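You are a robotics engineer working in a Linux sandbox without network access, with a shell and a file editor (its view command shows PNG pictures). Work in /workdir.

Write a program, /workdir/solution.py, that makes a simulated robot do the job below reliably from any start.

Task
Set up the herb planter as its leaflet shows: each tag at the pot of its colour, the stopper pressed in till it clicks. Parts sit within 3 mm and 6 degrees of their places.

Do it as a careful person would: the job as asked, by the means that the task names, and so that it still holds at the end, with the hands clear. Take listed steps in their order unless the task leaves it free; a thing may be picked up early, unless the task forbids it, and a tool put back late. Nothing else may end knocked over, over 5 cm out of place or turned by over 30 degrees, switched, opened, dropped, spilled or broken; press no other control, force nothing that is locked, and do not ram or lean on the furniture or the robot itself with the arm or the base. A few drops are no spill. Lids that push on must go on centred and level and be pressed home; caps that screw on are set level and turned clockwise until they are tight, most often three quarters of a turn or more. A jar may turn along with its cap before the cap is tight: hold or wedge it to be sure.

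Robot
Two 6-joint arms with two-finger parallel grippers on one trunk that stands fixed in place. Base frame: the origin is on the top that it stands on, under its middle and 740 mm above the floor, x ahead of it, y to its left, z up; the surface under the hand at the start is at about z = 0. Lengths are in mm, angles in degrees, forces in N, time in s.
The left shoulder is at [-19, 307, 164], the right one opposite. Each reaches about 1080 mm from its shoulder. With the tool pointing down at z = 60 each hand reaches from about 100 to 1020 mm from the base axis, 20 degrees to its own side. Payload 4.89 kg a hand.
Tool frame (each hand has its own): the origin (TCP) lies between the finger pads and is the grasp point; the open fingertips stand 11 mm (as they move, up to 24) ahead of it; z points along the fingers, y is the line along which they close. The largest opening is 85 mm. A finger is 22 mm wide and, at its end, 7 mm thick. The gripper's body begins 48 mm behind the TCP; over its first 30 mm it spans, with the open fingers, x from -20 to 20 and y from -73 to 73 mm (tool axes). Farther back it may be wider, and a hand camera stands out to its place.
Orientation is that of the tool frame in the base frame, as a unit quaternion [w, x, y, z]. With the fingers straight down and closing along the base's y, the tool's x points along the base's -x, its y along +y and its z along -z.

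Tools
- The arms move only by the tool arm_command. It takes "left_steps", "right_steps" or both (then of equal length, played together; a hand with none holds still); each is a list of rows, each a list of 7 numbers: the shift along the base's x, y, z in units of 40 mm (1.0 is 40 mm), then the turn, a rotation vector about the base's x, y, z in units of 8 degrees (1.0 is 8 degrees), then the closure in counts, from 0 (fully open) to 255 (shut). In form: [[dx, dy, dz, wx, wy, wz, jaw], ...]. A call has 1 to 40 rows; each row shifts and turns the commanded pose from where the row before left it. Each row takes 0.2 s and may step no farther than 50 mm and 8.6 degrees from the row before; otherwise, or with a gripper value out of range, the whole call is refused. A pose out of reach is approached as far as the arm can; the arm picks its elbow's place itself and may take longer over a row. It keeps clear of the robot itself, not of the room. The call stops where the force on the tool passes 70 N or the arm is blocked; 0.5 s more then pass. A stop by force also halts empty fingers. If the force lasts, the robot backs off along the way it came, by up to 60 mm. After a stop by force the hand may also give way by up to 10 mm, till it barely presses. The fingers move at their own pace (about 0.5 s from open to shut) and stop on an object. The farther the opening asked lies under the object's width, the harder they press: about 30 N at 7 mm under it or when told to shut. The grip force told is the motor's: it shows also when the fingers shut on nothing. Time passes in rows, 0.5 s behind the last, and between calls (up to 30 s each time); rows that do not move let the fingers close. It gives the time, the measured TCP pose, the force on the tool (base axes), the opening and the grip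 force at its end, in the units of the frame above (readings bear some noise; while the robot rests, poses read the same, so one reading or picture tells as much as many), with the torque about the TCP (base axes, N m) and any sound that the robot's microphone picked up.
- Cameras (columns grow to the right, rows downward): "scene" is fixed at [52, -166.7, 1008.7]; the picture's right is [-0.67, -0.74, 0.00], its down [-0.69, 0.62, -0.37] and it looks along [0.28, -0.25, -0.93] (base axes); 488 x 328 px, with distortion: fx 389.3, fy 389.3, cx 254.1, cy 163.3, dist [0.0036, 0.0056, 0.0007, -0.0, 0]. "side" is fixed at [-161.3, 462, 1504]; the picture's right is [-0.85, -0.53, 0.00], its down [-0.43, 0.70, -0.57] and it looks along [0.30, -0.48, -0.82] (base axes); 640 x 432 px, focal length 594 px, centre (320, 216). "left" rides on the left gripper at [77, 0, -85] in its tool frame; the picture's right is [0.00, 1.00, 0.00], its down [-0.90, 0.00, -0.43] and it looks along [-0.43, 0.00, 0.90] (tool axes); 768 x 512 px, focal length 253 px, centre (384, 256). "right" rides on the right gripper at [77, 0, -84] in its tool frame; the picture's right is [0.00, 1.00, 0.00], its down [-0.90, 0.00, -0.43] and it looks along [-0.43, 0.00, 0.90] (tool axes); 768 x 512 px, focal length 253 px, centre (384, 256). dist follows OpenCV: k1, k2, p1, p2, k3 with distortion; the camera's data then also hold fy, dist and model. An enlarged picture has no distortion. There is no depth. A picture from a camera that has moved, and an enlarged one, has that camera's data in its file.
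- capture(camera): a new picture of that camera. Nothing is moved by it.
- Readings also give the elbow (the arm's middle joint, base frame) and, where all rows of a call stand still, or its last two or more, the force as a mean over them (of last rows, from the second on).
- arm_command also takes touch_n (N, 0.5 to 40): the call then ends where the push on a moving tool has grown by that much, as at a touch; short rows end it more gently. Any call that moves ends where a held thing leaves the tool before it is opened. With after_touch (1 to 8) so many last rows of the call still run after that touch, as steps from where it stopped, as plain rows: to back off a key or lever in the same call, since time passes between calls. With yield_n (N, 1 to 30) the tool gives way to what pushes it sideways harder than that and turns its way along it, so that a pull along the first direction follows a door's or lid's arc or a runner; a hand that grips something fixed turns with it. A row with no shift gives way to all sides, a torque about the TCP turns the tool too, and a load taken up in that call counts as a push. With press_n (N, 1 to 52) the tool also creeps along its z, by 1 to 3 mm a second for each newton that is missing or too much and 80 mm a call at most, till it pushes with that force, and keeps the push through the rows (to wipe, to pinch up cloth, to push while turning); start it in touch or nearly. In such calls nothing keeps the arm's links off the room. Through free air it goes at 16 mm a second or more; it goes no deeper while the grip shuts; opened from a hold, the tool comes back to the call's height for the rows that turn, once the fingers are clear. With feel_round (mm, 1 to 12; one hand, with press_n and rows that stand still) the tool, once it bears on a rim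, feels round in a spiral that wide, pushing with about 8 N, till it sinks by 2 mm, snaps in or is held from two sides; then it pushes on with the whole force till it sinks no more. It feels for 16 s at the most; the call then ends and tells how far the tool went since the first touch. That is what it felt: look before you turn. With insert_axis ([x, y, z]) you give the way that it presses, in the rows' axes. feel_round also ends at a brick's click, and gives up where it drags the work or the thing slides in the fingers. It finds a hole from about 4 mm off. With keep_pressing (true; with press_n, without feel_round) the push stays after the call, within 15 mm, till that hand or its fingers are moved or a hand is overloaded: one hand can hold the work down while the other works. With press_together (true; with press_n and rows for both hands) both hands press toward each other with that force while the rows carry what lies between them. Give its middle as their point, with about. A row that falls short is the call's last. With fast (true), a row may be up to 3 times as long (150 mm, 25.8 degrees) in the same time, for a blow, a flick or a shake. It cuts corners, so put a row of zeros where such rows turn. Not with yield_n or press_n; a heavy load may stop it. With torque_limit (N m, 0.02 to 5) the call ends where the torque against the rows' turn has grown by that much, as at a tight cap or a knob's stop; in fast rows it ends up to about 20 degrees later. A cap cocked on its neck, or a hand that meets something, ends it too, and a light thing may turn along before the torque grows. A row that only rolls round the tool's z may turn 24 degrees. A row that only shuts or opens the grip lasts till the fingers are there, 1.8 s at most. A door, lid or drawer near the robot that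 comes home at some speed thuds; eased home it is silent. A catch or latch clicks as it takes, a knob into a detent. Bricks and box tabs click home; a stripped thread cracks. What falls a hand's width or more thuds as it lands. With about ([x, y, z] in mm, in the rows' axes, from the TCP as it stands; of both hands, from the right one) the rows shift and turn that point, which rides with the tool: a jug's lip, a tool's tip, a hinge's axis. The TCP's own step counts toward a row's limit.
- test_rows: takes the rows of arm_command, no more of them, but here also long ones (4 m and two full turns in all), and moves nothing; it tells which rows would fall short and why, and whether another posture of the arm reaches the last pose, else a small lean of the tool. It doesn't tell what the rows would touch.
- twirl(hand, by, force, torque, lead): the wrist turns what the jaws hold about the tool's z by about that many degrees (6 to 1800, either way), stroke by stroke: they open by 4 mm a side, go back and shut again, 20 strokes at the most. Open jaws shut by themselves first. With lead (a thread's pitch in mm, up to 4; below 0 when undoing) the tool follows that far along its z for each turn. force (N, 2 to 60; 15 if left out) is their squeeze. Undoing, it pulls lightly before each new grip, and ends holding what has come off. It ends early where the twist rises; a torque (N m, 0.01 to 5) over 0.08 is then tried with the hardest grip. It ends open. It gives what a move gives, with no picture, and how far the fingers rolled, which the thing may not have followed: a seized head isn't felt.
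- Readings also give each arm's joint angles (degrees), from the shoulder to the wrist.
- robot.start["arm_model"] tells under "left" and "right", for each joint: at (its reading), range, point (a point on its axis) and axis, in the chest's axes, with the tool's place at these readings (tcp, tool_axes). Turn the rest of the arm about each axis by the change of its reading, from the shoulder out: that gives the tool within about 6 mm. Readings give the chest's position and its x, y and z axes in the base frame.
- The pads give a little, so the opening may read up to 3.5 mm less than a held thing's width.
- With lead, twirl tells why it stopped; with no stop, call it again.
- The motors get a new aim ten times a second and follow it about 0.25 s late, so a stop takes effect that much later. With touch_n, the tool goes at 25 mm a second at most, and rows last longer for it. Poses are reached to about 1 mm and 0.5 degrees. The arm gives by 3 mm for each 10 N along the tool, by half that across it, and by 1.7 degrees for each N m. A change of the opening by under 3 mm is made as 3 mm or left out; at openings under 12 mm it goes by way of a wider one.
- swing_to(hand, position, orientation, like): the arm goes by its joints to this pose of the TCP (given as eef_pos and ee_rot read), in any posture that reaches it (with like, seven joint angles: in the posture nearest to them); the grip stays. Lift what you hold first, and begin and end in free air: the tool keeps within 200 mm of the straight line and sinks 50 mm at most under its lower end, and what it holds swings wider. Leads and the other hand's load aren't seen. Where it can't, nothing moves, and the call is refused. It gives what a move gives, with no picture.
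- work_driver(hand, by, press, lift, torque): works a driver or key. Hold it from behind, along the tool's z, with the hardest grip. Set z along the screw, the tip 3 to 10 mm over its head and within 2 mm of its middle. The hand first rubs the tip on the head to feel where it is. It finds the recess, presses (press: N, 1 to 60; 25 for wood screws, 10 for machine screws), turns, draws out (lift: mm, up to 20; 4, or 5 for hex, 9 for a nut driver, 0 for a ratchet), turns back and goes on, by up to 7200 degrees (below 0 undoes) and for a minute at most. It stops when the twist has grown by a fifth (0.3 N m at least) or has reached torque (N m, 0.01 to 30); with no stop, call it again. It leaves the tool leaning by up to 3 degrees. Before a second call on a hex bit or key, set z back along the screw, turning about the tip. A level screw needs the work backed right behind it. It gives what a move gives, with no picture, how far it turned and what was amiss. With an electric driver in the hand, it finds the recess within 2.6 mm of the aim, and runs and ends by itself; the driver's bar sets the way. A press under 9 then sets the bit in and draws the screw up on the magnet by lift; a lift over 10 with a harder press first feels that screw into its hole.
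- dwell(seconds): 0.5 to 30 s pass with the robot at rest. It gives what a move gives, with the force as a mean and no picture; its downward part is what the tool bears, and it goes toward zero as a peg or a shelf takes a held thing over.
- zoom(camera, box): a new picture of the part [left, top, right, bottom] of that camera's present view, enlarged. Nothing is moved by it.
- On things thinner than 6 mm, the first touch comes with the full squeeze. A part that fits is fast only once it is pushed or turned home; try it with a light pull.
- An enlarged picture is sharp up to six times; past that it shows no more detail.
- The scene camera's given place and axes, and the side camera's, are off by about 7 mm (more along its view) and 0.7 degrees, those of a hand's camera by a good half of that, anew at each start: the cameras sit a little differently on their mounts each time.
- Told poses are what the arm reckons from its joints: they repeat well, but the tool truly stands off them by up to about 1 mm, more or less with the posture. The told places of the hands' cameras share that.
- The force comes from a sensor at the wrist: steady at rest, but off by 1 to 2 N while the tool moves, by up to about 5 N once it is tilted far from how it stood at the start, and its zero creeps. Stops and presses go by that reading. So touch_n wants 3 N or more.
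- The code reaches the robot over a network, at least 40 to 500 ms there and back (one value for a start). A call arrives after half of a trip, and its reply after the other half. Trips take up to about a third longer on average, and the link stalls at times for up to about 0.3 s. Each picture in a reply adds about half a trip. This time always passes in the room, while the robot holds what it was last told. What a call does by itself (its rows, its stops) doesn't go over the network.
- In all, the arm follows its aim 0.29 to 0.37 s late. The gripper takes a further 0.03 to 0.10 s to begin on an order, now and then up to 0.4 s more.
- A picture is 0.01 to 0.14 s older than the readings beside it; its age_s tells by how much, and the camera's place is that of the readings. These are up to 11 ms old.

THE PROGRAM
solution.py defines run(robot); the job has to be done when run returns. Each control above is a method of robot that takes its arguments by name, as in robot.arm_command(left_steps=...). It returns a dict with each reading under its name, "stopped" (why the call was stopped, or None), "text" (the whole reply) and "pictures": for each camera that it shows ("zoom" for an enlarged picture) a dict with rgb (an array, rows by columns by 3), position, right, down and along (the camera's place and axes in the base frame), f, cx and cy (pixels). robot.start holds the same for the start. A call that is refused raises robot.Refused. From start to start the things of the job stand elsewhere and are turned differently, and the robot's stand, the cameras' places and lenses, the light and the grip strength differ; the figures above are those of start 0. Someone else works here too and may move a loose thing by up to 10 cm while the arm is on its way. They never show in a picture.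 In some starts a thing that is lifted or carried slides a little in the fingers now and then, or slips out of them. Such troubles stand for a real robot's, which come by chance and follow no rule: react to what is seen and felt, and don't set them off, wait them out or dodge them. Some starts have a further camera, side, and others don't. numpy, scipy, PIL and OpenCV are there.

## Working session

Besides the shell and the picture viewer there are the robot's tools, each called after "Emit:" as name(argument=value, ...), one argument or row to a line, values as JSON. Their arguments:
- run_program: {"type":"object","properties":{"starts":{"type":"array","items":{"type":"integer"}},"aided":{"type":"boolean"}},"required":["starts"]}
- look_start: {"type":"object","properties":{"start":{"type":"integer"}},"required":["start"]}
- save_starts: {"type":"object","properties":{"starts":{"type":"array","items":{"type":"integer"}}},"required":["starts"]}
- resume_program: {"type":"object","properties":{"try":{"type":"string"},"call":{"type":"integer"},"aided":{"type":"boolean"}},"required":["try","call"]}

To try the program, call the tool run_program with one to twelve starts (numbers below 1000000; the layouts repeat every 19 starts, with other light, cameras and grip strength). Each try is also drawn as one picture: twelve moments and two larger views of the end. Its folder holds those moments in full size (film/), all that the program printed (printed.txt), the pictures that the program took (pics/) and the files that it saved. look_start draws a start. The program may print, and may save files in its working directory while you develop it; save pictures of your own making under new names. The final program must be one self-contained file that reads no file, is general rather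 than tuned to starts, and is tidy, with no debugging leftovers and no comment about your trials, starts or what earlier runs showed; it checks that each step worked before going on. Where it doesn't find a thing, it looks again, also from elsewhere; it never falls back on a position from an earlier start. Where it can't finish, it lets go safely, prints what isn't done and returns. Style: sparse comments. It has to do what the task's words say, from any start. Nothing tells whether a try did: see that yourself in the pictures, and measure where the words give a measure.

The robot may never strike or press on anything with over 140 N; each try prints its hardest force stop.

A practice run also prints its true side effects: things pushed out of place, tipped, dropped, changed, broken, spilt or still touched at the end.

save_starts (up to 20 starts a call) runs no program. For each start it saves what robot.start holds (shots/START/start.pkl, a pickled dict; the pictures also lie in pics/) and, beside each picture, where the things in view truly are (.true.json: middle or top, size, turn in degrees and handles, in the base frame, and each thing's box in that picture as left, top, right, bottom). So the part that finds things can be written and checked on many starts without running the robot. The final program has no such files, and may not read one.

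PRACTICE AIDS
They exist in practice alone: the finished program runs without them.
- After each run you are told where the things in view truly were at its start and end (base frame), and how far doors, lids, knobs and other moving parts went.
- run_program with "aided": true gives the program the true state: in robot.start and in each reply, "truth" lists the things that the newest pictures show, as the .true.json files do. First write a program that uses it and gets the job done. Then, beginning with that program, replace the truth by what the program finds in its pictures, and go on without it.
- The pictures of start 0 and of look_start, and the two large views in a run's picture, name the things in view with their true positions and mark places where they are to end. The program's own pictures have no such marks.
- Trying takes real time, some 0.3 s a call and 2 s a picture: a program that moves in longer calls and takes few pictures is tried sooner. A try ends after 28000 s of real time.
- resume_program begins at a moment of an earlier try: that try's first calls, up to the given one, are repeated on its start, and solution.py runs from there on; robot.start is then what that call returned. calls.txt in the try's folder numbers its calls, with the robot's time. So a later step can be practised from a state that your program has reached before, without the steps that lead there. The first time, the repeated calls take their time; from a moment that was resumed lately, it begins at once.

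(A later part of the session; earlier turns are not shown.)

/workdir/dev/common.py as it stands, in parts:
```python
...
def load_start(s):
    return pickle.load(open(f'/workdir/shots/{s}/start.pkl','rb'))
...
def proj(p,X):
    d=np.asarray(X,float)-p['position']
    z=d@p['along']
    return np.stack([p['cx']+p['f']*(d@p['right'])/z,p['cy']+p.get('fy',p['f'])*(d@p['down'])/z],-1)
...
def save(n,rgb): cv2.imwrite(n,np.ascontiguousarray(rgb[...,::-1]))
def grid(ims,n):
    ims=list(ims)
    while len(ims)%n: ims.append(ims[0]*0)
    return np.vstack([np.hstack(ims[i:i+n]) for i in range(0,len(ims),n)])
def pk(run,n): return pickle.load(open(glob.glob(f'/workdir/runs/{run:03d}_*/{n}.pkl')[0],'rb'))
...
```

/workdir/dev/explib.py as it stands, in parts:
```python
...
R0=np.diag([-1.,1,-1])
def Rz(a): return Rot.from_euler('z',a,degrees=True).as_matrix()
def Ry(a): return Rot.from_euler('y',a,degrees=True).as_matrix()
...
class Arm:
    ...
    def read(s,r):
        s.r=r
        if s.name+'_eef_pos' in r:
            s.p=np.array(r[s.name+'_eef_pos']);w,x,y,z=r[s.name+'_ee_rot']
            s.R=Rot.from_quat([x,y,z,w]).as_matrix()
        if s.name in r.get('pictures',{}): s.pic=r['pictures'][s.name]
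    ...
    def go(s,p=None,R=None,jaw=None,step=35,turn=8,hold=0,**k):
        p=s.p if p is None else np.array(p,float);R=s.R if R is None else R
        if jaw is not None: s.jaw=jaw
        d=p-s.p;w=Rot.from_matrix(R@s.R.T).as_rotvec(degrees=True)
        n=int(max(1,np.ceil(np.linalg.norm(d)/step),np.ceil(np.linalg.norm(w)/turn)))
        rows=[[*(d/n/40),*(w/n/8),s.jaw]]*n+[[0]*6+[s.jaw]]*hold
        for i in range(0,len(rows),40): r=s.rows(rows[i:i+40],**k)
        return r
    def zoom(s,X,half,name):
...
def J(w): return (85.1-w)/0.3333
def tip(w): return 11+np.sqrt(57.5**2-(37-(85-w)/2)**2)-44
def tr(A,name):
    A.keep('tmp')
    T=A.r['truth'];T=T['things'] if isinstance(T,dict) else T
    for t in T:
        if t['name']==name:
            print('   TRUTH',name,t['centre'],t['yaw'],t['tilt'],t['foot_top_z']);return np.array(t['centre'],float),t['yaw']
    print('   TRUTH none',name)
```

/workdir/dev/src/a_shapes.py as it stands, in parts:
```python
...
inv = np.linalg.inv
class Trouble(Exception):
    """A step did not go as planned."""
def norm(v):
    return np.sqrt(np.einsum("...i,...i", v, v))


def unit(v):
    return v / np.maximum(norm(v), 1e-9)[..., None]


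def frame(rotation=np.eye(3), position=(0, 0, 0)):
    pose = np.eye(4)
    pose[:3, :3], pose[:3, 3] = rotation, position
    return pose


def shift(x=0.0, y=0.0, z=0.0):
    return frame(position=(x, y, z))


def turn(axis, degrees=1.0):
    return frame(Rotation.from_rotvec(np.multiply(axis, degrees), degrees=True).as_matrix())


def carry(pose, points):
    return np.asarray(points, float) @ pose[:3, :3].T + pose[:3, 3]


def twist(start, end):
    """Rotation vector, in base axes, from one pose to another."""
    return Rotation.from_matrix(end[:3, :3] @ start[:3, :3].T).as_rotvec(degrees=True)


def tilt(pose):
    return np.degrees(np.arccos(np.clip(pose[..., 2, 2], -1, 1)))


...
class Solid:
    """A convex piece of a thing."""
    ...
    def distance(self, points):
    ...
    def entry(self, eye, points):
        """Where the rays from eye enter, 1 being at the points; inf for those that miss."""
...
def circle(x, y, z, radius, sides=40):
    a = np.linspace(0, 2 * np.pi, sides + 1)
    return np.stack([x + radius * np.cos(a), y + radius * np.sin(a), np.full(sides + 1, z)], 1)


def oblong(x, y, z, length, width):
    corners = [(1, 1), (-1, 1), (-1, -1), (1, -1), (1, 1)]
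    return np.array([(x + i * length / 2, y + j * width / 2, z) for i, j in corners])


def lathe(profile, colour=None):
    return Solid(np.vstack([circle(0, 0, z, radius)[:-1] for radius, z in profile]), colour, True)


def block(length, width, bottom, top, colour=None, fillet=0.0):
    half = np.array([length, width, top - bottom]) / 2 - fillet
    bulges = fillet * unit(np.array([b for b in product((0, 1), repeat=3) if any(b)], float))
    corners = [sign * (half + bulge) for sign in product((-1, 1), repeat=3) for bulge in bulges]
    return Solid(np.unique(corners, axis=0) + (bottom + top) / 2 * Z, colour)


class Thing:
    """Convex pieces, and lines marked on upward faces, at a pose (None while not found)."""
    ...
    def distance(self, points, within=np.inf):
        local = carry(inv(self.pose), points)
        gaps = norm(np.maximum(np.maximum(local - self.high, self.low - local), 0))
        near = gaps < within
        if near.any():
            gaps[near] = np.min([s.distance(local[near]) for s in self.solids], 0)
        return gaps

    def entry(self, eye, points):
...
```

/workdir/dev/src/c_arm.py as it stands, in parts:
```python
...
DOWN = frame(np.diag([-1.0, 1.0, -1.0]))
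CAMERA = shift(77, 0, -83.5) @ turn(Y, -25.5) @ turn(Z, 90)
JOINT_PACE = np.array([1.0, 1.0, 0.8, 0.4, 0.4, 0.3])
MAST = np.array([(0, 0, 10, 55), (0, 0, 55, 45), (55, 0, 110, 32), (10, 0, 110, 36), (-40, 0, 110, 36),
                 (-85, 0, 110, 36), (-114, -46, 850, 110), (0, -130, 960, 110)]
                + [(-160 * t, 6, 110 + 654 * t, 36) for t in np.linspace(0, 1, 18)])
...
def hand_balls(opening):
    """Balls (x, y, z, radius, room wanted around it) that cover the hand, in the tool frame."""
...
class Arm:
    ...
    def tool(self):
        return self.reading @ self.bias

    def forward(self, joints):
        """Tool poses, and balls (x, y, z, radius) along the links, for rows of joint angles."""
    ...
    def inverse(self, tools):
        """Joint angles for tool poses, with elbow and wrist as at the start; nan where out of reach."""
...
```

```bash
cd /workdir; cp dev/explib.py solution.py; cat >> solution.py <<'E'
def run(robot):
    A=Arm(robot,'right')
    A.read(robot.dwell(seconds=0.5))
    d=np.array([434,-360,78.])
    def hole(x,y): return d+[y,-x,0]
    c,yaw=tr(A,'yellow thyme tag')
    R=Rz(1)@R0
    A.go([c[0],c[1],220],R,jaw=J(45))
    g=np.array([c[0],c[1],39.5])-R[:,2]*tip(40)
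    A.go(g+[0,0,50]);A.go(g,step=8,touch_n=8);A.go(jaw=255,hold=3)
    A.go(g+[0,0,30],step=10);A.go(g+[0,0,170])
    off=g-[c[0],c[1],5]
    t=hole(40,-33)+off
    A.go(t+[0,0,110],R0);A.go(t+[0,0,3])
    cmd=np.zeros(3)
    def rel(to,**k):
        nonlocal cmd
        dd=np.array(to,float)-cmd;cmd=np.array(to,float)
        return robot.arm_command(right_steps=[[*map(float,dd/40),0,0,0,255],[0]*6+[255]],**k)
    def cam():
        p=robot.capture(camera='right')['pictures']['right']
        C=np.stack([p['right'],p['down'],p['along']],1)
        return np.round(p['position']-C@(Ry(-25.5)@Rz(90)).T@[77,0,-83.5-tip(40)-34.5]-hole(40,-33),2)
    for dx,dy in [(0,0),(.7,.7),(.7,-.7),(-.7,.7),(-.7,-.7),(1.4,0),(-1.4,0),(0,1.4),(0,-1.4),(-1.4,1.4),(-1.4,-1.4)]:
        A.go(t+[dx,dy,3],hold=1);a=cam();z=A.p[2]
        r=A.go(t+[dx,dy,-7],step=2,touch_n=5);b=cam()
        print('TRY',dx,dy,a,b,'IN' if A.p[2]<t[2]-4 else 'blocked',r['right_contact_force'])
        A.go(np.r_[A.p[:2],t[2]+3])
    for dx,dy in [(1.6,0),(0,2),(-2,-1.5),(2.5,2.5)]:
        A.go(t+[dx,dy,2],hold=1);a=cam();t0=time.time()
        r=robot.arm_command(right_steps=[[0]*6+[255]]*3,press_n=10,feel_round=4,insert_axis=[0,0,-1]);A.read(r)
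        print('FEEL',dx,dy,a,cam(),time.time()-t0,r['stopped'],r['text'][-420:].replace('\n',' | '),r['right_contact_force'],r['clock'])
        tr(A,'yellow thyme tag');tr(A,'planter deck')
        A.go(np.r_[A.p[:2],t[2]+3],step=5);A.zoom(hole(40,-33)+[0,0,15],40,f'f{dx}')
E
```

```text
(no output)
```

Emit:
resume_program(
  try="009_start0",
  call=86,
  aided=true,
)

```text
start 0: the program ran to its end; ended at 239 s after 97 calls; force stops 0; side effects: thyme tag is still touched; picture: runs/013_start0/film.png
truly, at the start (base frame, mm): planter deck middle [302.0, -355.0, 9.0], turned -90.0 degrees; orange basil pot middle [309.0, -116.0, 46.0], turned -33.0 degrees; orange basil tag middle [238.0, -611.0, 27.0], turned -89.0 degrees; blue chive pot middle [426.0, -145.0, 57.0], turned -35.0 degrees; blue chive tag middle [239.0, -666.0, 27.0], turned -89.0 degrees; yellow thyme pot middle [162.0, -204.0, 44.0], turned -142.0 degrees; yellow thyme tag middle [237.0, -556.0, 27.0], turned -89.0 degrees; gauge tube middle [374.0, -727.0, 31.0], turned 70.0 degrees; gauge float middle [300.0, -609.0, 41.0], turned -89.0 degrees; filler stopper middle [417.0, -746.0, 12.0], turned 95.0 degrees; return spring middle [428.0, 103.0, 40.0], turned -90.0 degrees; return spring middle [428.0, 157.0, 40.0], turned -90.0 degrees; planter tank middle [433.0, -360.0, 34.0], turned -90.0 degrees; spring holder middle [428.0, 130.0, 16.0], turned -90.0 degrees; planter parts holder middle [270.0, -610.0, 12.0], turned -89.0 degrees; post cap middle [333.0, 125.0, 10.0], turned -90.0 degrees
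truly, at the end (base frame, mm): planter deck middle [433.0, -359.0, 70.0], turned -90.0 degrees; orange basil pot middle [309.0, -116.0, 46.0], turned -33.0 degrees; orange basil tag middle [238.0, -611.0, 27.0], turned -89.0 degrees; blue chive pot middle [426.0, -145.0, 57.0], turned -35.0 degrees; blue chive tag middle [239.0, -666.0, 27.0], turned -89.0 degrees; yellow thyme pot middle [162.0, -204.0, 44.0], turned -142.0 degrees; yellow thyme tag middle [400.0, -399.0, 104.0], turned -90.0 degrees; gauge tube middle [455.0, -466.0, 69.0], turned 70.0 degrees; gauge float middle [300.0, -609.0, 41.0], turned -89.0 degrees; filler stopper middle [413.0, -465.0, 81.0], turned 95.0 degrees; planter tank middle [433.0, -360.0, 34.0], turned -90.0 degrees; herb planter leaflet middle [632.0, -394.0, 133.0], turned -93.0 degrees; post cap middle [333.0, 125.0, 10.0], turned -90.0 degrees; return spring middle [428.0, 157.0, 40.0], turned -90.0 degrees; spring holder middle [428.0, 130.0, 16.0], turned -90.0 degrees; planter parts holder middle [270.0, -610.0, 12.0], turned -89.0 degrees
measured one .0, 138.7, 123.2, 90.5, -19.1] | right_elbow: [-44.7, -376.0, 573.9] | right joints allow a turn about the tool's z of: [190.0, -150.0] | the right tool went since the first touch: [-1.9, -0.6, -18.0] | chest position: [-0.1, -0.0, 164.2] | chest axes: [[1.0, 0.0, 0.0], [0.0, 1.0, 0.0], [0.0, 0.0, 1.0]] | stopped in row 3 (right hand): it sank and bears again, or is held from two sides; the commanded pose is now the measured one [0.0, 0.1, 0.3] 208.1
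   TRUTH yellow thyme tag [401.0, -399.0, 82.0] -90.0 1 [60.0, 104.0]
   TRUTH planter deck [433.0, -359.0, 70.0] -90.0 0 [61.0, 78.0]
r 5 {} [399.9, -398.6, 137.6] F [0.5, 0.4, -1.3] w 40.0 29.7  
r 2 {} [399.2, -401.5, 137.7] F [0.0, 0.5, -0.6] w 40.0 29.5  
FEEL -2 -1.5 [-1.55 -0.71  2.41] [ -1.83   1.94 -18.76] 11.44767713546753 stopped in row 3 (right hand): it sank and bears again, or is held from two sides; the commanded pose is now the measured one 0.0, 139.3, 123.6, 90.3, -19.3] | right_elbow: [-49.0, -373.9, 572.0] | right joints allow a turn about the tool's z of: [190.0, -150.0] | the right tool went since the first touch: [-1.2, 2.8, -17.9] | chest position: [-0.1, -0.0, 164.2] | chest axes: [[1.0, 0.0, 0.0], [0.0, 1.0, 0.0], [0.0, 0.0, 1.0]] | stopped in row 3 (right hand): it sank and bears again, or is held from two sides; the commanded pose is now the measured one [0.1, -0.8, 1.0] 220.1
   TRUTH yellow thyme tag [399.0, -399.0, 82.0] -90.0 0 [60.0, 104.0]
   TRUTH planter deck [432.0, -359.0, 70.0] -90.0 0 [61.0, 78.0]
r 5 {} [398.1, -398.7, 138.2] F [0.0, 0.5, -0.9] w 40.0 30.0  
r 2 {} [403.7, -397.7, 136.8] F [0.2, -0.2, -0.7] w 40.0 29.7  
FEEL 2.5 2.5 [3.07 2.65 1.54] [ -1.24   1.59 -19.02] 15.235816717147827 stopped in row 3 (right hand): it sank and bears again, or is held from two sides; the commanded pose is now the measured one .0, 139.1, 123.7, 90.7, -19.0] | right_elbow: [-47.0, -376.0, 573.0] | right joints allow a turn about the tool's z of: [190.0, -150.0] | the right tool went since the first touch: [-4.3, -0.9, -18.1] | chest position: [-0.1, -0.0, 164.2] | chest axes: [[1.0, 0.0, 0.0], [0.0, 1.0, 0.0], [0.0, 0.0, 1.0]] | stopped in row 3 (right hand): it sank and bears again, or is held from two sides; the commanded pose is now the measured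 one [-0.1, -0.3, 1.3] 234.9
   TRUTH yellow thyme tag [400.0, -399.0, 82.0] -90.0 1 [60.0, 104.0]
   TRUTH planter deck [433.0, -359.0, 70.0] -90.0 0 [61.0, 78.0]
r 5 {} [399.3, -398.6, 138.2] F [0.3, -0.4, 0.0] w 40.0 30.2
```

```bash
cd /workdir; grep -E "TRY|FEEL|TRUTH" runs/013_start0/printed.txt
```

```text
   TRUTH yellow thyme tag [237.0, -556.0, 27.0] -89.0 0 [5.0, 49.0]
TRY 0 0 [-0.17  0.75  3.37] [ 0.46  0.13 -1.17] blocked [-0.6, -0.5, 0.5]
TRY 0.7 0.7 [1.11 1.23 2.87] [ 1.4   2.28 -0.8 ] blocked [0.3, -0.1, 0.7]
TRY 0.7 -0.7 [ 0.41 -0.1   2.87] [ 1.56 -0.63 -0.82] blocked [-0.1, -0.1, -0.2]
TRY -0.7 0.7 [-0.37  2.    3.27] [-0.19  1.8  -2.05] blocked [-0.4, 0.9, -0.5]
TRY -0.7 -0.7 [-0.5  -0.35  2.95] [ 0.   -0.21 -0.7 ] blocked [0.0, 1.2, -0.1]
TRY 1.4 0 [1.94 0.43 2.98] [ 2.26  0.53 -0.63] blocked [0.4, 0.5, 0.6]
TRY -1.4 0 [-1.39 -0.05  2.65] [-0.67  0.61 -7.03] IN [0.7, -0.1, 0.5]
TRY 0 1.4 [0.54 1.6  2.37] [ 1.   1.7 -0.7] blocked [0.1, 0.0, -0.5]
TRY 0 -1.4 [ 0.5  -0.37  2.96] [ 0.67 -0.52 -0.82] blocked [-0.2, 0.0, -0.2]
TRY -1.4 1.4 [-1.89  1.63  2.57] [-1.58  2.27 -6.88] IN [0.6, -1.6, 0.6]
TRY -1.4 -1.4 [-0.82  0.15  2.03] [-1.24 -0.59 -0.63] blocked [0.1, 0.4, -0.2]
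FEEL 1.6 0 [2.3  0.41 2.05] [ -0.57   1.8  -18.7 ] 18.674631357192993 stopped in row 3 (right hand): it sank and bears again, or is held from two sides; the commanded pose is now the measured one 0.0, 138.9, 123.2, 90.0, -19.6] | right_elbow: [-45.9, -375.0, 572.9] | right joints allow a turn about the tool's z of: [190.0, -150.0] | the right tool went since the first touch: [-3.5, 1.4, -18.0] | chest position: [-0.1, -0.0, 164.2] | chest axes: [[1.0, 0.0, 0.0], [0.0, 1.0, 0.0], [0.0, 0.0, 1.0]] | stopped in row 3 (right hand): it sank and bears again, or is held from two sides; the commanded pose is now the measured one [-0.7, 0.4, 0.4] 197.1
   TRUTH yellow thyme tag [401.0, -399.0, 82.0] -90.0 1 [60.0, 104.0]
   TRUTH planter deck [433.0, -359.0, 70.0] -90.0 0 [61.0, 78.0]
FEEL 0 2 [1.38 2.62 2.12] [ -0.58   1.46 -18.79] 9.87558102607727 stopped in row 3 (right hand): it sank and bears again, or is held from two sides; the commanded pose is now the measured one .0, 138.7, 123.2, 90.5, -19.1] | right_elbow: [-44.7, -376.0, 573.9] | right joints allow a turn about the tool's z of: [190.0, -150.0] | the right tool went since the first touch: [-1.9, -0.6, -18.0] | chest position: [-0.1, -0.0, 164.2] | chest axes: [[1.0, 0.0, 0.0], [0.0, 1.0, 0.0], [0.0, 0.0, 1.0]] | stopped in row 3 (right hand): it sank and bears again, or is held from two sides; the commanded pose is now the measured one [0.0, 0.1, 0.3] 208.1
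   TRUTH yellow thyme tag [401.0, -399.0, 82.0] -90.0 1 [60.0, 104.0]
   TRUTH planter deck [433.0, -359.0, 70.0] -90.0 0 [61.0, 78.0]
FEEL -2 -1.5 [-1.55 -0.71  2.41] [ -1.83   1.94 -18.76] 11.44767713546753 stopped in row 3 (right hand): it sank and bears again, or is held from two sides; the commanded pose is now the measured one 0.0, 139.3, 123.6, 90.3, -19.3] | right_elbow: [-49.0, -373.9, 572.0] | right joints allow a turn about the tool's z of: [190.0, -150.0] | the right tool went since the first touch: [-1.2, 2.8, -17.9] | chest position: [-0.1, -0.0, 164.2] | chest axes: [[1.0, 0.0, 0.0], [0.0, 1.0, 0.0], [0.0, 0.0, 1.0]] | stopped in row 3 (right hand): it sank and bears again, or is held from two sides; the commanded pose is now the measured one [0.1, -0.8, 1.0] 220.1
   TRUTH yellow thyme tag [399.0, -399.0, 82.0] -90.0 0 [60.0, 104.0]
   TRUTH planter deck [432.0, -359.0, 70.0] -90.0 0 [61.0, 78.0]
FEEL 2.5 2.5 [3.07 2.65 1.54] [ -1.24   1.59 -19.02] 15.235816717147827 stopped in row 3 (right hand): it sank and bears again, or is held from two sides; the commanded pose is now the measured one .0, 139.1, 123.7, 90.7, -19.0] | right_elbow: [-47.0, -376.0, 573.0] | right joints allow a turn about the tool's z of: [190.0, -150.0] | the right tool went since the first touch: [-4.3, -0.9, -18.1] | chest position: [-0.1, -0.0, 164.2] | chest axes: [[1.0, 0.0, 0.0], [0.0, 1.0, 0.0], [0.0, 0.0, 1.0]] | stopped in row 3 (right hand): it sank and bears again, or is held from two sides; the commanded pose is now the measured one [-0.1, -0.3, 1.3] 234.9
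   TRUTH yellow thyme tag [400.0, -399.0, 82.0] -90.0 1 [60.0, 104.0]
   TRUTH planter deck [433.0, -359.0, 70.0] -90.0 0 [61.0, 78.0]
```

```bash
cd /workdir/dev/src && cat > b_kit.py <<'E'


# ---------------------------------------------------------------- the kit

TANK_TOP, DECK_TOP, HOLDER_TOP = 68.0, 17.0, 23.0
DECK_ON_TANK = shift(z=61)
HERBS = (("orange", "basil", -100, 92, 27), ("blue", "chive", -30, 114, 21), ("yellow", "thyme", 40, 88, 24))
ROUND = [turn(Z, a) for a in range(0, 360, 15)]

# width between the pads, play on each side of it when open, ends of the line that they pinch
Grip = namedtuple("Grip", "width play low high")


class Part(Thing):
    """A thing to be fitted: seat is its place on the deck, sink how far it goes in below the rim."""

    def __init__(self, name, solids, grip, seat, sink, symmetry, marks=(), lying=None):
        super().__init__(name, solids, marks)
        self.grip, self.seat, self.sink, self.symmetry, self.lying = grip, seat, sink, symmetry, lying
        self.fitted = False


def make_tank():
    return Thing("tank", [block(290, 102, 0, TANK_TOP, "green", 1.0)], [oblong(0, 0, TANK_TOP, 282, 94)])


def make_holder():
    holes = [circle(x, 30, HOLDER_TOP, radius) for x, radius in ((-55, 8.4), (0, 4.4), (55, 9.4))]
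    return Thing("holder", [block(170, 120, 0, HOLDER_TOP, "wood")], holes)


def make_leaflet():
    section = ((-96.5, 0), (96.5, 265), (96.5, 0))
    return Thing("leaflet", [Solid([(x, y, z) for x in (-210, 210) for y, z in section], "white")])


def make_parts():
    """The loose parts, in the order of the leaflet's steps."""
    holes = [circle(106, -20, DECK_TOP, 9.4), circle(106, 21, DECK_TOP, 8.4)]
    for _, _, x, _, _ in HERBS:
        holes += [circle(x, 9, DECK_TOP, 24.4), oblong(x, -33, DECK_TOP, 12.8, 5.8)]
    parts = [
        Part("deck", [block(290, 102, 7, DECK_TOP, "white"), block(279, 91, 0, 7)],
             Grip(21, 14, (5, 9, 7), (5, 9, 17)), np.eye(4), 7, [np.eye(4)], holes),
        Part("stopper", [lathe([(11, 9), (12, 10), (12, 23), (11, 24)], "black"),
                         lathe([(8, 0), (9, 1), (9, 9)], "black")],
             Grip(24, 6, 10 * Z, 23 * Z), shift(106, -20, 8), 9, ROUND, lying=90),
        Part("gauge tube", [lathe([(11, 40), (11, 61), (10, 62)], "grey"), lathe([(7, 0), (8, 1), (8, 40)], "grey")],
             Grip(22, 6, 40 * Z, 61 * Z), shift(106, 21, -23), 40, ROUND, lying=87),
        Part("float", [lathe([(6, 56), (7, 57), (7, 71), (6, 72)], "red"), lathe([(3, 0), (4, 1), (4, 56)], "pale")],
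             Grip(14, 6, 57 * Z, 71 * Z), shift(106, 21, -17), 56, ROUND, lying=87)]
    for colour, herb, x, height, spread in HERBS:
        solids = [lathe([(28, 44), (28, 56)], colour), lathe([(19, 0), (24, 44)], colour),
                  lathe([(spread, 56), (spread, height)])]
        parts.append(Part(f"{herb} pot", solids, Grip(56, 7, 44 * Z, 56 * Z), shift(x, 9, -27), 44, ROUND, lying=78))
    for colour, herb, x, _, _ in (HERBS[2], HERBS[0], HERBS[1]):
        solids = [block(40, 5, 18, 44, colour, 1.0), block(12, 5, 0, 18, colour, 0.5)]
        parts.append(Part(f"{herb} tag", solids, Grip(40, 2.4, 19 * Z, 43 * Z), shift(x, -33, -1), 18,
                          [np.eye(4), turn(Z, 180)], lying=90))
    return parts
E
cat > e_mover.py <<'E'


# ---------------------------------------------------------------- moving

CRUISE = 135.0


def line(start, end, step=40.0, degrees=8.0):
    """Poses from just after start to end, in even steps."""
    move, spin = end[:3, 3] - start[:3, 3], twist(start, end)
    count = int(max(norm(move) / step, norm(spin) / degrees)) + 1
    return [frame(turn(spin, t)[:3, :3] @ start[:3, :3], start[:3, 3] + t * move)
            for t in np.arange(1, count + 1) / count]


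def ball_gaps(centres, balls):
    """Distance from each of centres (n, k, 3) to the nearest of balls (m, 4) or (n, m, 4)."""
    others = np.swapaxes(balls[..., :3], -1, -2)
    squares = (centres ** 2).sum(-1)[..., None] + (others ** 2).sum(-2)[..., None, :] - 2 * centres @ others
    return (np.sqrt(np.maximum(squares, 0)) - balls[..., None, :, 3]).min(-1)


class Mover:
    """Moves the arms, clear of each other and of the things that it has been told of."""

    def __init__(self, robot):
        self.robot = robot
        self.arms = [Arm(name, robot.start) for name in ("right", "left")]
        self.things = []
        self.random = np.random.default_rng(0)

    def other(self, arm):
        return self.arms[arm is self.arms[0]]

    def standing(self):
        """The things whose place is known and that no hand holds."""
        return [t for t in self.things if t.pose is not None and all(t is not a.held for a in self.arms)]

    def rows(self, arm, poses):
        jaw = float(np.clip((85.1 - arm.opening) * 3, 0, 255))
        return [[*((b[:3, 3] - a[:3, 3]) / 40).tolist(), *(twist(a, b) / 8).tolist(), jaw]
                for a, b in zip([arm.tool] + list(poses), poses)]

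    def command(self, arm, poses, **options):
        """Runs through tool poses; gives the last reply."""
        rows = self.rows(arm, poses)
        for first in range(0, len(rows), 40):
            try:
                reply = self.robot.arm_command(**{arm.name + "_steps": rows[first:first + 40]}, **options)
            except self.robot.Refused as refusal:
                raise Trouble(f"a move was refused: {refusal}") from refusal
            for each in self.arms:
                each.read(reply)
            if "left the tool" in (reply["stopped"] or ""):
                raise Trouble("what the hand held has slipped out")
            if reply["stopped"]:
                break
        return reply

    def follow(self, arm, poses):
        """Runs through free air, and checks that the hand got there."""
        reply = self.command(arm, list(poses) + [poses[-1]])
        if reply["stopped"] or norm(arm.tool[:3, 3] - poses[-1][:3, 3]) > 6 or norm(twist(arm.tool, poses[-1])) > 3:
            raise Trouble(f"the {arm.name} hand fell short: {reply['stopped']}")

    def set_jaws(self, arm, opening):
        arm.opening = opening
        self.command(arm, [arm.tool] * 3)

    def load(self, arm, opening, hold=None, part=None):
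        """Balls (x, y, z, radius, room wanted) of the hand and of what it holds, in the tool frame."""
        balls = hand_balls(np.clip(opening, 0, 85))
        if part is None:
            return balls
        held = part.balls()
        return np.vstack([balls, np.c_[carry(hold, held[:, :3]), held[:, 3], np.full(len(held), 7.0)]])

    def room(self, arm, joints, load, skip=(), other_joints=None, floor=0.0):
        """Room around the arm as a share of the room wanted: a row for each posture, a column for each obstacle."""
        joints = np.atleast_2d(joints)
        things = [t for t in self.standing() if t not in skip]
        room = np.full((len(joints), len(things) + 3), -9.0)
        good = ~np.isnan(joints[:, 0])
        if not good.any():
            return room
        tools, links = arm.forward(joints[good])
        hand = load[:, :3] @ np.swapaxes(tools[:, :3, :3], 1, 2) + tools[:, None, :3, 3]
        centres = np.concatenate([links[:, 4:, :3], hand], 1)
        radii = np.r_[links[0, 4:, 3], load[:, 3]]
        wanted = np.r_[np.full(links.shape[1] - 4, 16.0), load[:, 4]]
        gaps = [t.distance(centres.reshape(-1, 3), 110).reshape(centres.shape[:2]) for t in things]
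        fixed = np.vstack([MAST, self.other(arm).balls(other_joints)])
        gaps.append(ball_gaps(centres, fixed[fixed[:, 3] > 8]) - 6)
        own = np.full(centres.shape[:2], np.inf)
        outer = len(load) + 6
        own[:, -outer:] = ball_gaps(centres[:, -outer:], links[:, :11]) - 4
        front = np.r_[np.zeros(links.shape[1] - 4, bool), load[:, 2] > -170]
        own[:, front] = np.minimum(own[:, front], ball_gaps(centres[:, front], links[:, 11:21]) - 4)
        low = centres[..., 2].copy()
        low[:, -len(load):] -= floor
        room[good] = np.stack([((g - radii) / wanted).min(1) for g in gaps + [own, low]], 1)
        return room

    def lowest(self, tool, load):
        return (carry(tool, load[:, :3])[:, 2] - load[:, 3]).min()

    def rise(self, arm, tool, load):
        """The pose straight above, at cruising height or as near to it as there is room."""
        heights = np.arange(0, max(CRUISE - self.lowest(tool, load), 0) + 10, 10)
        poses = np.array([shift(z=h) @ tool for h in heights])
        room = self.room(arm, arm.inverse(poses), load).min(1)
        blocked = np.flatnonzero(room < min(room[0], 1.5) - 0.2)
        poses, room = poses[:blocked[0] if len(blocked) else None], room[:blocked[0] if len(blocked) else None]
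        return poses[np.flatnonzero(room >= min(room.max(), 1.5))[-1]]

    def sweep(self, arm, start, end, step=40.0, degrees=8.0):
        """Postures along the straight way between two postures, in steps of the tool no longer than given."""
        tools = arm.forward(np.linspace(start, end, 25))[0]
        turns = np.einsum("nij,nij->n", tools[1:, :3, :3], tools[:-1, :3, :3])
        pace = max(norm(np.diff(tools[:, :3, 3], axis=0)).max() / step,
                   np.degrees(np.arccos(min((turns.min() - 1) / 2, 1))) / degrees,
                   np.abs(end - start).max() / 24 / 10)
        return np.linspace(start, end, int(24 * pace) + 2)[1:]

    def route(self, arm, start, end, load):
        """Postures at which to change course, on a short free way from start to end."""
        ends = np.array([start, end])
        floor = max(min(CRUISE, *(self.lowest(t, load) for t in arm.forward(ends)[0])) - 45, 0)
        at_ends = self.room(arm, ends, load, floor=floor)
        for margin, count in ((2.0, 0), (2.0, 150), (1.2, 400), (0.8, 700)):
            need = np.minimum(at_ends.min(0) - 0.1, margin)
            spread = self.random.uniform(0.1, 1, (count, 1)) * (30, 30, 35, 40, 25, 45)
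            nodes = start + self.random.random((count, 1)) * (end - start) + self.random.normal(size=(count, 6)) * spread
            nodes = nodes[np.isfinite(arm.inverse(arm.forward(nodes)[0])[:, 0])] if count else nodes
            nodes = nodes[((nodes > arm.limits[0]) & (nodes < arm.limits[1])).all(1)]
            if len(nodes):
                nodes = nodes[(self.room(arm, nodes, load, floor=floor) >= margin).all(1)
                              & (tilt(arm.forward(nodes)[0] @ DOWN) < max(50, *tilt(arm.forward(ends)[0] @ DOWN)))]
            nodes = np.vstack([ends, nodes])
            lengths = norm((nodes[:, None] - nodes) * JOINT_PACE) + 8
            free = set()
            for _ in range(150):
                previous = dijkstra(lengths, indices=1, return_predecessors=True)[1]
                if previous[0] < 0:
                    break
                path = [0]
                while path[-1] != 1:
                    path.append(previous[path[-1]])
                for a, b in zip(path, path[1:]):
                    if (a, b) not in free:
                        postures = self.sweep(arm, nodes[a], nodes[b], 12, 5)
                        if (self.room(arm, postures, load, floor=floor) < need).any():
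                            lengths[a, b] = lengths[b, a] = np.inf
                            break
                        free.add((a, b))
                else:
                    return nodes[path]
        raise Trouble(f"there is no free way for the {arm.name} arm")

    def travel(self, arm, goal):
        """Takes the hand to a pose: straight if that is near and free, else up, across and down."""
        width = max(arm.width, arm.opening)
        load = self.load(arm, width, arm.hold, arm.held)
        if np.isnan(arm.inverse(goal)[0, 0]):
            raise Trouble(f"the {arm.name} arm does not reach there")
        if norm(goal[:3, 3] - arm.tool[:3, 3]) < 60 and norm(twist(arm.tool, goal)) < 20:
            joints = arm.inverse(np.array([arm.tool] + line(arm.tool, goal, 8, 3)))
            room = self.room(arm, joints, load)
            if np.abs(np.diff(joints, axis=0)).max() < 20 and (room >= np.minimum(room[[0, -1]].min(0) - 0.1, 1.5)).all():
                return self.follow(arm, line(arm.tool, goal, 20))
        first, last = self.rise(arm, arm.tool, load), self.rise(arm, goal, load)
        start = arm.inverse(first)[0]
        stops = self.route(arm, arm.joints if np.isnan(start[0]) else start, arm.inverse(last)[0], load)
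        poses = line(arm.tool, first, 30) + [first]
        for a, b in zip(stops, stops[1:]):
            poses += list(arm.forward(self.sweep(arm, a, b))[0])
            poses.append(poses[-1])
        self.follow(arm, poses + line(last, goal, 30))

    def parks(self, arm):
        """Postures, high over the table, in which an arm can wait."""
        pans = (10, 45, -30) if arm.side > 0 else (-25, 10)
        return [np.array([pan, -20, 70, 50, 90, 0.0]) for pan in pans]

    def park(self, arm, joints=None):
        joints = self.parks(arm)[0] if joints is None else joints
        if np.abs(arm.joints - joints).max() > 3:
            self.travel(arm, arm.forward(joints)[0][0])

    def vantage(self, arm, target, distance, unlike=(), other_joints=None, skip=()):
        """The cost and tool pose of the best free view of a point, from a direction unlike those given."""
        aim = shift(*carry(CAMERA, distance * np.array([0, -0.2, 0.98])))
        tools = np.array([shift(*target) @ turn(Z, spin) @ turn(Y, -lean) @ turn(X, roll) @ DOWN @ inv(aim)
                          for spin, lean, roll in product(range(0, 360, 20), (-15, 0, 15, 35), (0, -25, 25))])
        joints, load = arm.inverse(tools), self.load(arm, max(arm.width, arm.opening), arm.hold, arm.held)
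        room = self.room(arm, joints, load, other_joints=other_joints, floor=60).min(1)
        eyes = (tools @ CAMERA)[:, :3, 3]
        cost = norm((joints - arm.joints) * JOINT_PACE) / 100 + tilt(tools @ DOWN) / 40 + 4 * np.maximum(2.5 - room, 0)
        for direction in unlike:
            cost += 5 * np.maximum(1 - norm(unit(eyes - target) - direction) / 0.6, 0)
        spots = target + 25 * np.array([0 * Z, X, -X, Y, -Y])
        others = np.vstack([MAST, self.other(arm).balls(other_joints)])
        best = (np.inf, None)
        for i in [i for i in np.argsort(cost) if room[i] > 1]:
            if cost[i] > best[0]:
                break
            hidden = behind_balls(eyes[i], spots, np.vstack([arm.forward(joints[i])[1][0], others]))
            for thing in self.standing():
                if thing not in skip:
                    hidden |= thing.entry(eyes[i], spots) < 0.97
            total = cost[i] + 8 * hidden[0] + 6 * hidden.mean()
            if total < best[0]:
                best = (total, tools[i])
        return best
E
cat > d_view0.py <<'E'


def behind_balls(eye, points, balls):
    """Which points are hidden from the eye by balls (x, y, z, radius)."""
    offsets, rays = balls[:, :3] - eye, unit(points - eye)
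    outside = (offsets ** 2).sum(1) - balls[:, 3] ** 2
    along = rays @ offsets.T
    inside = along ** 2 - outside
    depth = along - np.sqrt(np.maximum(inside, 0))
    return ((inside > 0) & (outside > 0) & (along > 0) & (depth < norm(points - eye)[:, None])).any(1)
E
cat > /workdir/dev/collect.py <<'E'

import pickle,time
NAMES={'planter deck':'deck','filler stopper':'stopper','gauge tube':'gauge tube','gauge float':'float','orange basil pot':'basil pot','blue chive pot':'chive pot','yellow thyme pot':'thyme pot','orange basil tag':'basil tag','blue chive tag':'chive tag','yellow thyme tag':'thyme tag','planter tank':'tank','planter parts holder':'holder','herb planter leaflet':'leaflet'}
def run(robot):
    M=Mover(robot); R,L=M.arms
    M.things=make_parts()+[make_tank(),make_holder(),make_leaflet()]
    D={t.name:t for t in M.things}; TR={}; log=[]
    def truth(r):
        T=r['truth'];T=T['things'] if isinstance(T,dict) else T
        for t in T:
            if t['name'] in NAMES:
                n=NAMES[t['name']];TR[n]=t
                D[n].pose=shift(*t['centre'])@turn(Z,t['yaw'])@turn(X,t['tilt'])@shift(*-D[n].middle)
    def snap(arm,tag):
        r=robot.capture(camera=arm.name);truth(r)
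        log.append(dict(tag=tag,pic=r['pictures'][arm.name],arm=arm.name,state={a.name:(a.joints,a.width,a.tool) for a in M.arms},truth=dict(TR)))
    truth(robot.start)
    try:
        M.follow(L,line(L.tool,shift(330,140,470)@DOWN)); M.follow(R,line(R.tool,shift(330,-280,470)@DOWN))
        snap(R,'s');snap(L,'s')
        c=D['tank'].centre; wy=c[1]-440; bx=c[0]+305
        M.things+=[Thing('wall',[block(3000,400,0,2000)],pose=shift(0,wy-200)),Thing('back',[block(400,3000,0,2000)],pose=shift(bx+200)),
                   Thing('sill',[block(2000,140,240,290)],pose=shift(bx-1420,wy))]
        def look(p,d,tag,unlike=(),skip=()):
            t0=time.time();p=np.array(p,float)
            opts=[(M.vantage(a,p,d,unlike,M.parks(M.other(a))[0],skip),a) for a in M.arms]
            (cost,tool),a=min(opts,key=lambda o:o[0][0])
            t1=time.time()
            if tool is None: print('no view',tag);return
            M.park(M.other(a));M.travel(a,tool);snap(a,tag)
            print(tag,a.name,[round(o[0][0],2) for o in opts],np.round(tool[:3,3]),np.round(a.joints),round(t1-t0,1),round(time.time()-t1,1))
        look((350,c[1]+280,30),400,'s');look((380,wy+130,30),400,'s');look((170,c[1]-170,30),400,'s')
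        for n in ('stopper','gauge tube','basil tag','tank','deck','thyme pot','chive pot','basil pot'):
            if D[n].pose is not None: look(D[n].centre,260 if n in('tank','deck') else 200,n,skip=[D[n]])
            else: print('unseen',n)
    except Trouble as t: print('TROUBLE',t)
    pickle.dump(dict(start=robot.start,log=log),open('log.pkl','wb'))
E
cd /workdir; cat dev/src/a_shapes.py dev/src/b_kit.py dev/src/c_arm.py dev/src/d_view0.py dev/src/e_mover.py dev/collect.py > solution.py
cat > /tmp/l.py <<'E'
import sys; sys.path.insert(0,'dev')
from common import *
exec(open('solution.py').read())
np.set_printoptions(precision=2,suppress=True,linewidth=200)
ims=[]
for n,w,yaw in (('g0z',85,0),('g1z',85,90),('gj120',45,90),('gj255',0,90)):
    p=pk(5,n); T=shift(379.4,-329.7,199.4)@turn(Z,yaw)@DOWN
    im=np.clip(p['rgb']*2.0,0,255).astype(np.uint8).copy()
    for b in hand_balls(w):
        c=carry(T,b[:3]);uv=proj(p,c);r=b[3]*p['f']/((c-p['position'])@p['along'])
        cv2.circle(im,tuple(np.round(uv).astype(int)),int(r),(255,0,0),1)
    ims.append(cv2.resize(im,(768,512)))
save('/tmp/a.png',grid(ims,2))
E
python /tmp/l.py
```

```text
(no output)
```

View /tmp/a.png

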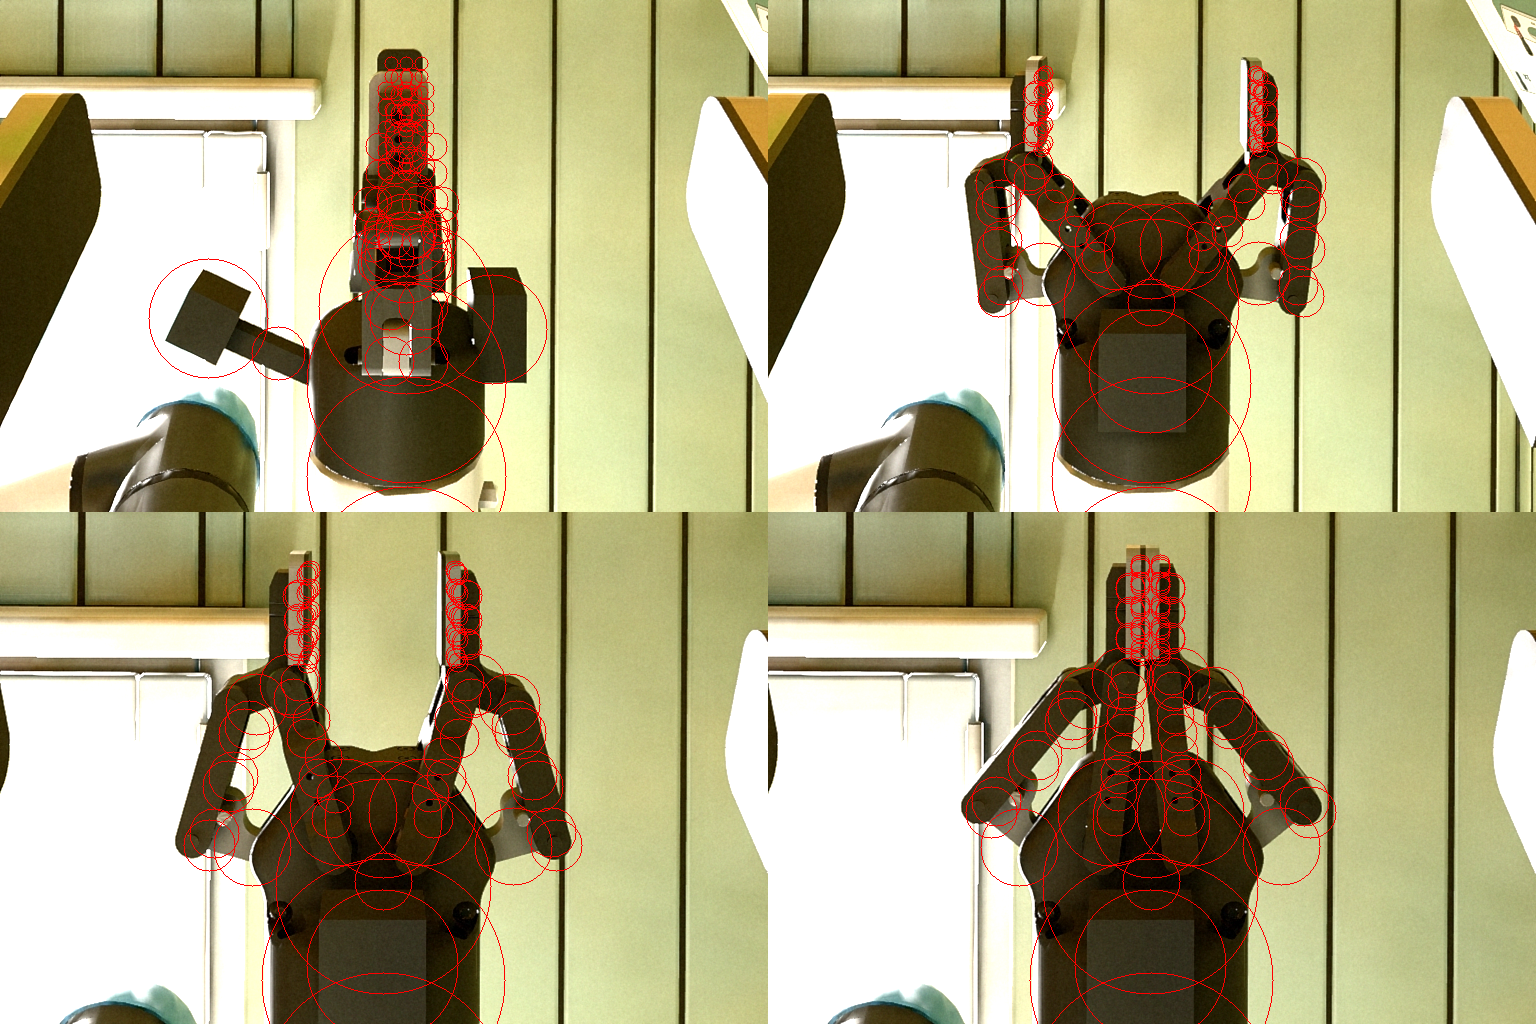

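```bash
cd /workdir; cat > dev/mock.py <<'E'
import sys; sys.path.insert(0,'/workdir/dev')
from common import *
from scipy.spatial.transform import Rotation
class Mock:
    class Refused(Exception): pass
    def __init__(s,start,G):
        s.start=dict(load_start(start)); s.T=list(truth(start).values()); s.start['truth']=s.T; s.G=G
        s.r={k:v for k,v in s.start.items() if k!='pictures'}
        s.arms={n:G['Arm'](n,s.start) for n in ('left','right')}; s.nrows=0; s.calls=0
    def arm_command(s,**k):
        s.calls+=1
        for n,a in s.arms.items():
            for row in k.get(n+'_steps',[]):
                s.nrows+=1
                assert np.linalg.norm(row[:3])*40<=50 and np.linalg.norm(row[3:6])*8<=8.6,row
                T=a.reading; T[:3,3]+=np.array(row[:3])*40; T[:3,:3]=Rotation.from_rotvec(np.array(row[3:6])*8,degrees=True).as_matrix()@T[:3,:3]
                q=a.inverse(T)[0]
                if np.isnan(q[0]): print('mock: unreachable',T[:3,3]);continue
                if np.abs(q-a.joints).max()>30: print('mock: jump',q,a.joints)
                a.joints=q; a.width=85.1-row[6]/3
            x,y,z,w=Rotation.from_matrix(a.reading[:3,:3]).as_quat()
            s.r.update({n+'_eef_pos':a.reading[:3,3].copy(),n+'_ee_rot':[w,x,y,z],n+'_joint angles':np.insert(a.joints,2,0),n+'_grip_width':a.width})
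        return dict(s.r)
    def capture(s,camera): return dict(pictures={camera:None},truth=s.T)
E
cat > /tmp/l.py <<'E'
import sys,os; sys.path.insert(0,'/workdir/dev')
from mock import *
G={}; exec(open('/workdir/solution.py').read(),G)
os.chdir('/tmp')
for s in (0,7,9,13,17):
    m=Mock(s,G); print('START',s); G['run'](m); print(m.nrows,m.calls)
E
time python /tmp/l.py
```

```text
START 0
s left [np.float64(0.36), np.float64(0.31)] [335. -67. 335.] [47.  7. 84. 91. 90.  7.] 0.4 0.0
s right [np.float64(0.74), np.float64(1.45)] [ 383. -651.  335.] [-55. -16. 105.  89.  90.  45.] 0.1 0.1
s right [np.float64(0.57), np.float64(1.79)] [ 190. -530.  335.] [-92. -55. 119.  64.  90.  88.] 0.1 0.0
stopper right [np.float64(1.38), inf] [ 374. -712.  112.] [-58.  -4. 144. 164.  95. 101.] 0.1 0.2
gauge tube right [np.float64(0.6), inf] [ 374. -726.  145.] [-54.  -2. 127. 131. 104.  65.] 0.1 0.1
basil tag right [np.float64(0.43), np.float64(2.4)] [ 243. -639.  138.] [-78. -29. 143. 113.  90.   2.] 0.1 0.2
tank right [np.float64(0.69), np.float64(1.22)] [ 444. -369.  203.] [-13. -14. 124. 110.  90.  27.] 0.1 0.0
deck right [np.float64(0.32), np.float64(1.15)] [ 315. -350.  178.] [-15. -37. 139. 103.  90. -35.] 0.1 0.0
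thyme pot right [np.float64(0.46), np.float64(1.07)] [ 191. -204.  155.] [ 27. -39. 143. 105.  90.  27.] 0.1 0.0
chive pot right [np.float64(0.46), np.float64(0.89)] [ 448. -163.  168.] [ 17.  -0. 118. 117.  90.  57.] 0.1 0.0
basil pot right [np.float64(0.16), np.float64(0.92)] [ 336. -126.  157.] [ 27.  -9. 127. 118.  90.  47.] 0.1 0.0
211 15
START 7
s left [np.float64(0.49), np.float64(0.21)] [332.  27. 335.] [39. -4. 96. 92. 90. 19.] 0.1 0.0
s right [np.float64(0.67), np.float64(1.4)] [ 377. -551.  335.] [-45. -24. 111.  86.  90.  35.] 0.1 0.1
s right [np.float64(0.75), np.float64(1.48)] [ 226. -409.  329.] [-28. -43. 117.  64. 101. -47.] 0.1 0.0
stopper right [np.float64(0.97), inf] [ 514. -546.  111.] [ -25.    6.  123.  133.  105. -105.] 0.1 0.0
gauge tube right [np.float64(0.96), np.float64(1.83)] [ 237. -480.  130.] [-47. -39. 146.  96. 101. -46.] 0.1 0.0
basil tag right [np.float64(0.33), np.float64(1.9)] [ 424. -527.  138.] [-37. -11. 132. 121.  90. -57.] 0.1 0.0
tank right [np.float64(0.44), np.float64(1.01)] [ 440. -248.  203.] [  6. -10. 120. 111.  90. -54.] 0.1 0.0
deck right [np.float64(0.36), np.float64(1.03)] [ 214. -195.  178.] [ 26. -35. 139. 104.  90. -34.] 0.1 0.0
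thyme pot right [np.float64(0.53), np.float64(0.87)] [263.  44. 155.] [ 51.   6. 113. 119.  90. -49.] 0.1 0.0
chive pot right [np.float64(0.45), np.float64(0.68)] [542. 101. 168.] [  36.   32.   76.  107.   90. -104.] 0.1 0.0
basil pot right [np.float64(0.3), np.float64(0.77)] [284. 133. 157.] [ 55.  18.  98. 116.  90. -85.] 0.1 0.0
202 15
START 9
s left [np.float64(0.69), np.float64(0.22)] [332. 163. 335.] [ 22. -20. 108.  88.  90.  42.] 0.1 0.0
s right [np.float64(0.78), np.float64(1.24)] [ 410. -368.  329.] [ -4. -16. 106.  83. 103. -63.] 0.1 0.0
s right [np.float64(0.44), np.float64(1.34)] [ 160. -297.  335.] [ -7. -58. 119.  62.  90. -67.] 0.1 0.0
stopper left [np.float64(3.05), np.float64(1.63)] [ 339. -430.  111.] [ 61.  55.  47. 114.  81. 142.] 0.1 0.2
gauge tube left [np.float64(1.33), np.float64(0.6)] [ 473. -430.  130.] [ 54.  65.  25. 104.  84. 155.] 0.1 0.0
basil tag left [np.float64(0.72), np.float64(0.37)] [ 303. -341.  138.] [ 63.  46.  56. 102.  90. 103.] 0.1 0.0
tank left [np.float64(0.49), np.float64(0.43)] [ 394. -101.  203.] [ 45.  18.  90. 108.  90.  85.] 0.2 0.0
deck left [np.float64(0.93), np.float64(0.24)] [208. -70. 178.] [ 58.   5. 110. 115.  90.  78.] 0.1 0.0
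thyme pot left [np.float64(1.12), np.float64(0.67)] [219. 211. 155.] [ 22. -36. 142. 106.  90. -18.] 0.1 0.0
chive pot left [np.float64(0.64), np.float64(0.43)] [413. 102. 168.] [ 26.   1. 116. 117.  90. -14.] 0.1 0.0
basil pot left [np.float64(0.78), np.float64(0.28)] [381. 243. 157.] [  8. -15. 132. 117.  90. -32.] 0.1 0.0
214 17
START 13
s left [np.float64(0.69), np.float64(0.22)] [332. 163. 335.] [ 22. -20. 108.  88.  90.  42.] 0.1 0.0
s right [np.float64(0.78), np.float64(1.24)] [ 410. -368.  329.] [ -4. -16. 106.  83. 103. -63.] 0.1 0.0
s right [np.float64(0.44), np.float64(1.34)] [ 160. -297.  335.] [ -7. -58. 119.  62.  90. -67.] 0.1 0.0
stopper left [np.float64(1.85), np.float64(1.84)] [ 370. -466.  112.] [ 59.  58.  46. 126.  78.  62.] 0.1 0.2
gauge tube left [np.float64(1.02), np.float64(0.63)] [ 183. -309.  130.] [66. 42. 63. 94. 79. 45.] 0.1 0.0
basil tag left [np.float64(0.88), np.float64(0.2)] [ 305. -373.  138.] [64. 51. 46. 97. 90. 84.] 0.1 0.0
tank right [np.float64(0.49), np.float64(0.51)] [ 396. -105.  203.] [ 26.  -3. 115. 111.  90.   6.] 0.1 0.1
deck right [np.float64(0.52), np.float64(0.98)] [247. -75. 168.] [ 38.  -5. 119. 100.  85.  18.] 0.1 0.0
thyme pot right [np.float64(0.41), np.float64(0.81)] [237. 170. 155.] [ 61.  20.  95. 115.  90.  61.] 0.1 0.0
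chive pot right [np.float64(0.27), np.float64(0.64)] [483. 145. 168.] [ 42.  31.  77. 108.  90.  82.] 0.1 0.0
basil pot right [np.float64(0.16), np.float64(0.67)] [322. 250. 157.] [ 58.  33.  75. 108.  90.  78.] 0.1 0.0
257 19
START 17
s left [np.float64(0.69), np.float64(0.22)] [332. 163. 335.] [ 22. -20. 108.  88.  90.  42.] 0.1 0.0
s right [np.float64(0.78), np.float64(1.25)] [ 410. -368.  329.] [ -4. -16. 106.  83. 103. -63.] 0.1 0.1
s right [np.float64(0.44), np.float64(1.34)] [ 160. -297.  335.] [ -7. -58. 119.  62.  90. -67.] 0.1 0.0
stopper right [np.float64(1.0), np.float64(1.58)] [ 449. -389.  111.] [ -6.  -3. 131. 127. 105. -86.] 0.1 0.0
gauge tube right [np.float64(1.03), np.float64(1.09)] [144. -87. 130.] [ 51.  -9. 128. 105.  87.  10.] 0.1 0.0
basil tag right [np.float64(0.94), np.float64(1.2)] [ 349. -340.  126.] [  0. -16. 136. 113. 103. -59.] 0.1 0.0
tank right [np.float64(0.36), np.float64(0.86)] [385. -96. 203.] [ 28.  -3. 115. 111.  90. -52.] 0.1 0.0
deck right [np.float64(0.57), np.float64(0.96)] [282. -74. 168.] [ 39.  -0. 115.  99.  90.  -1.] 0.1 0.0
thyme pot right [np.float64(0.45), np.float64(0.75)] [264. 222. 155.] [ 61.  27.  84. 112.  90.  41.] 0.1 0.0
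chive pot right [np.float64(0.17), np.float64(0.77)] [320. 122. 168.] [ 51.  18.  97. 114.  90.  31.] 0.2 0.0
basil pot right [np.float64(0.37), np.float64(0.62)] [408. 260. 157.] [ 53.  40.  64. 104.  90.  73.] 0.1 0.0
178 15
real	0m10.831s
user	0m9.854s
sys	0m1.167s
```

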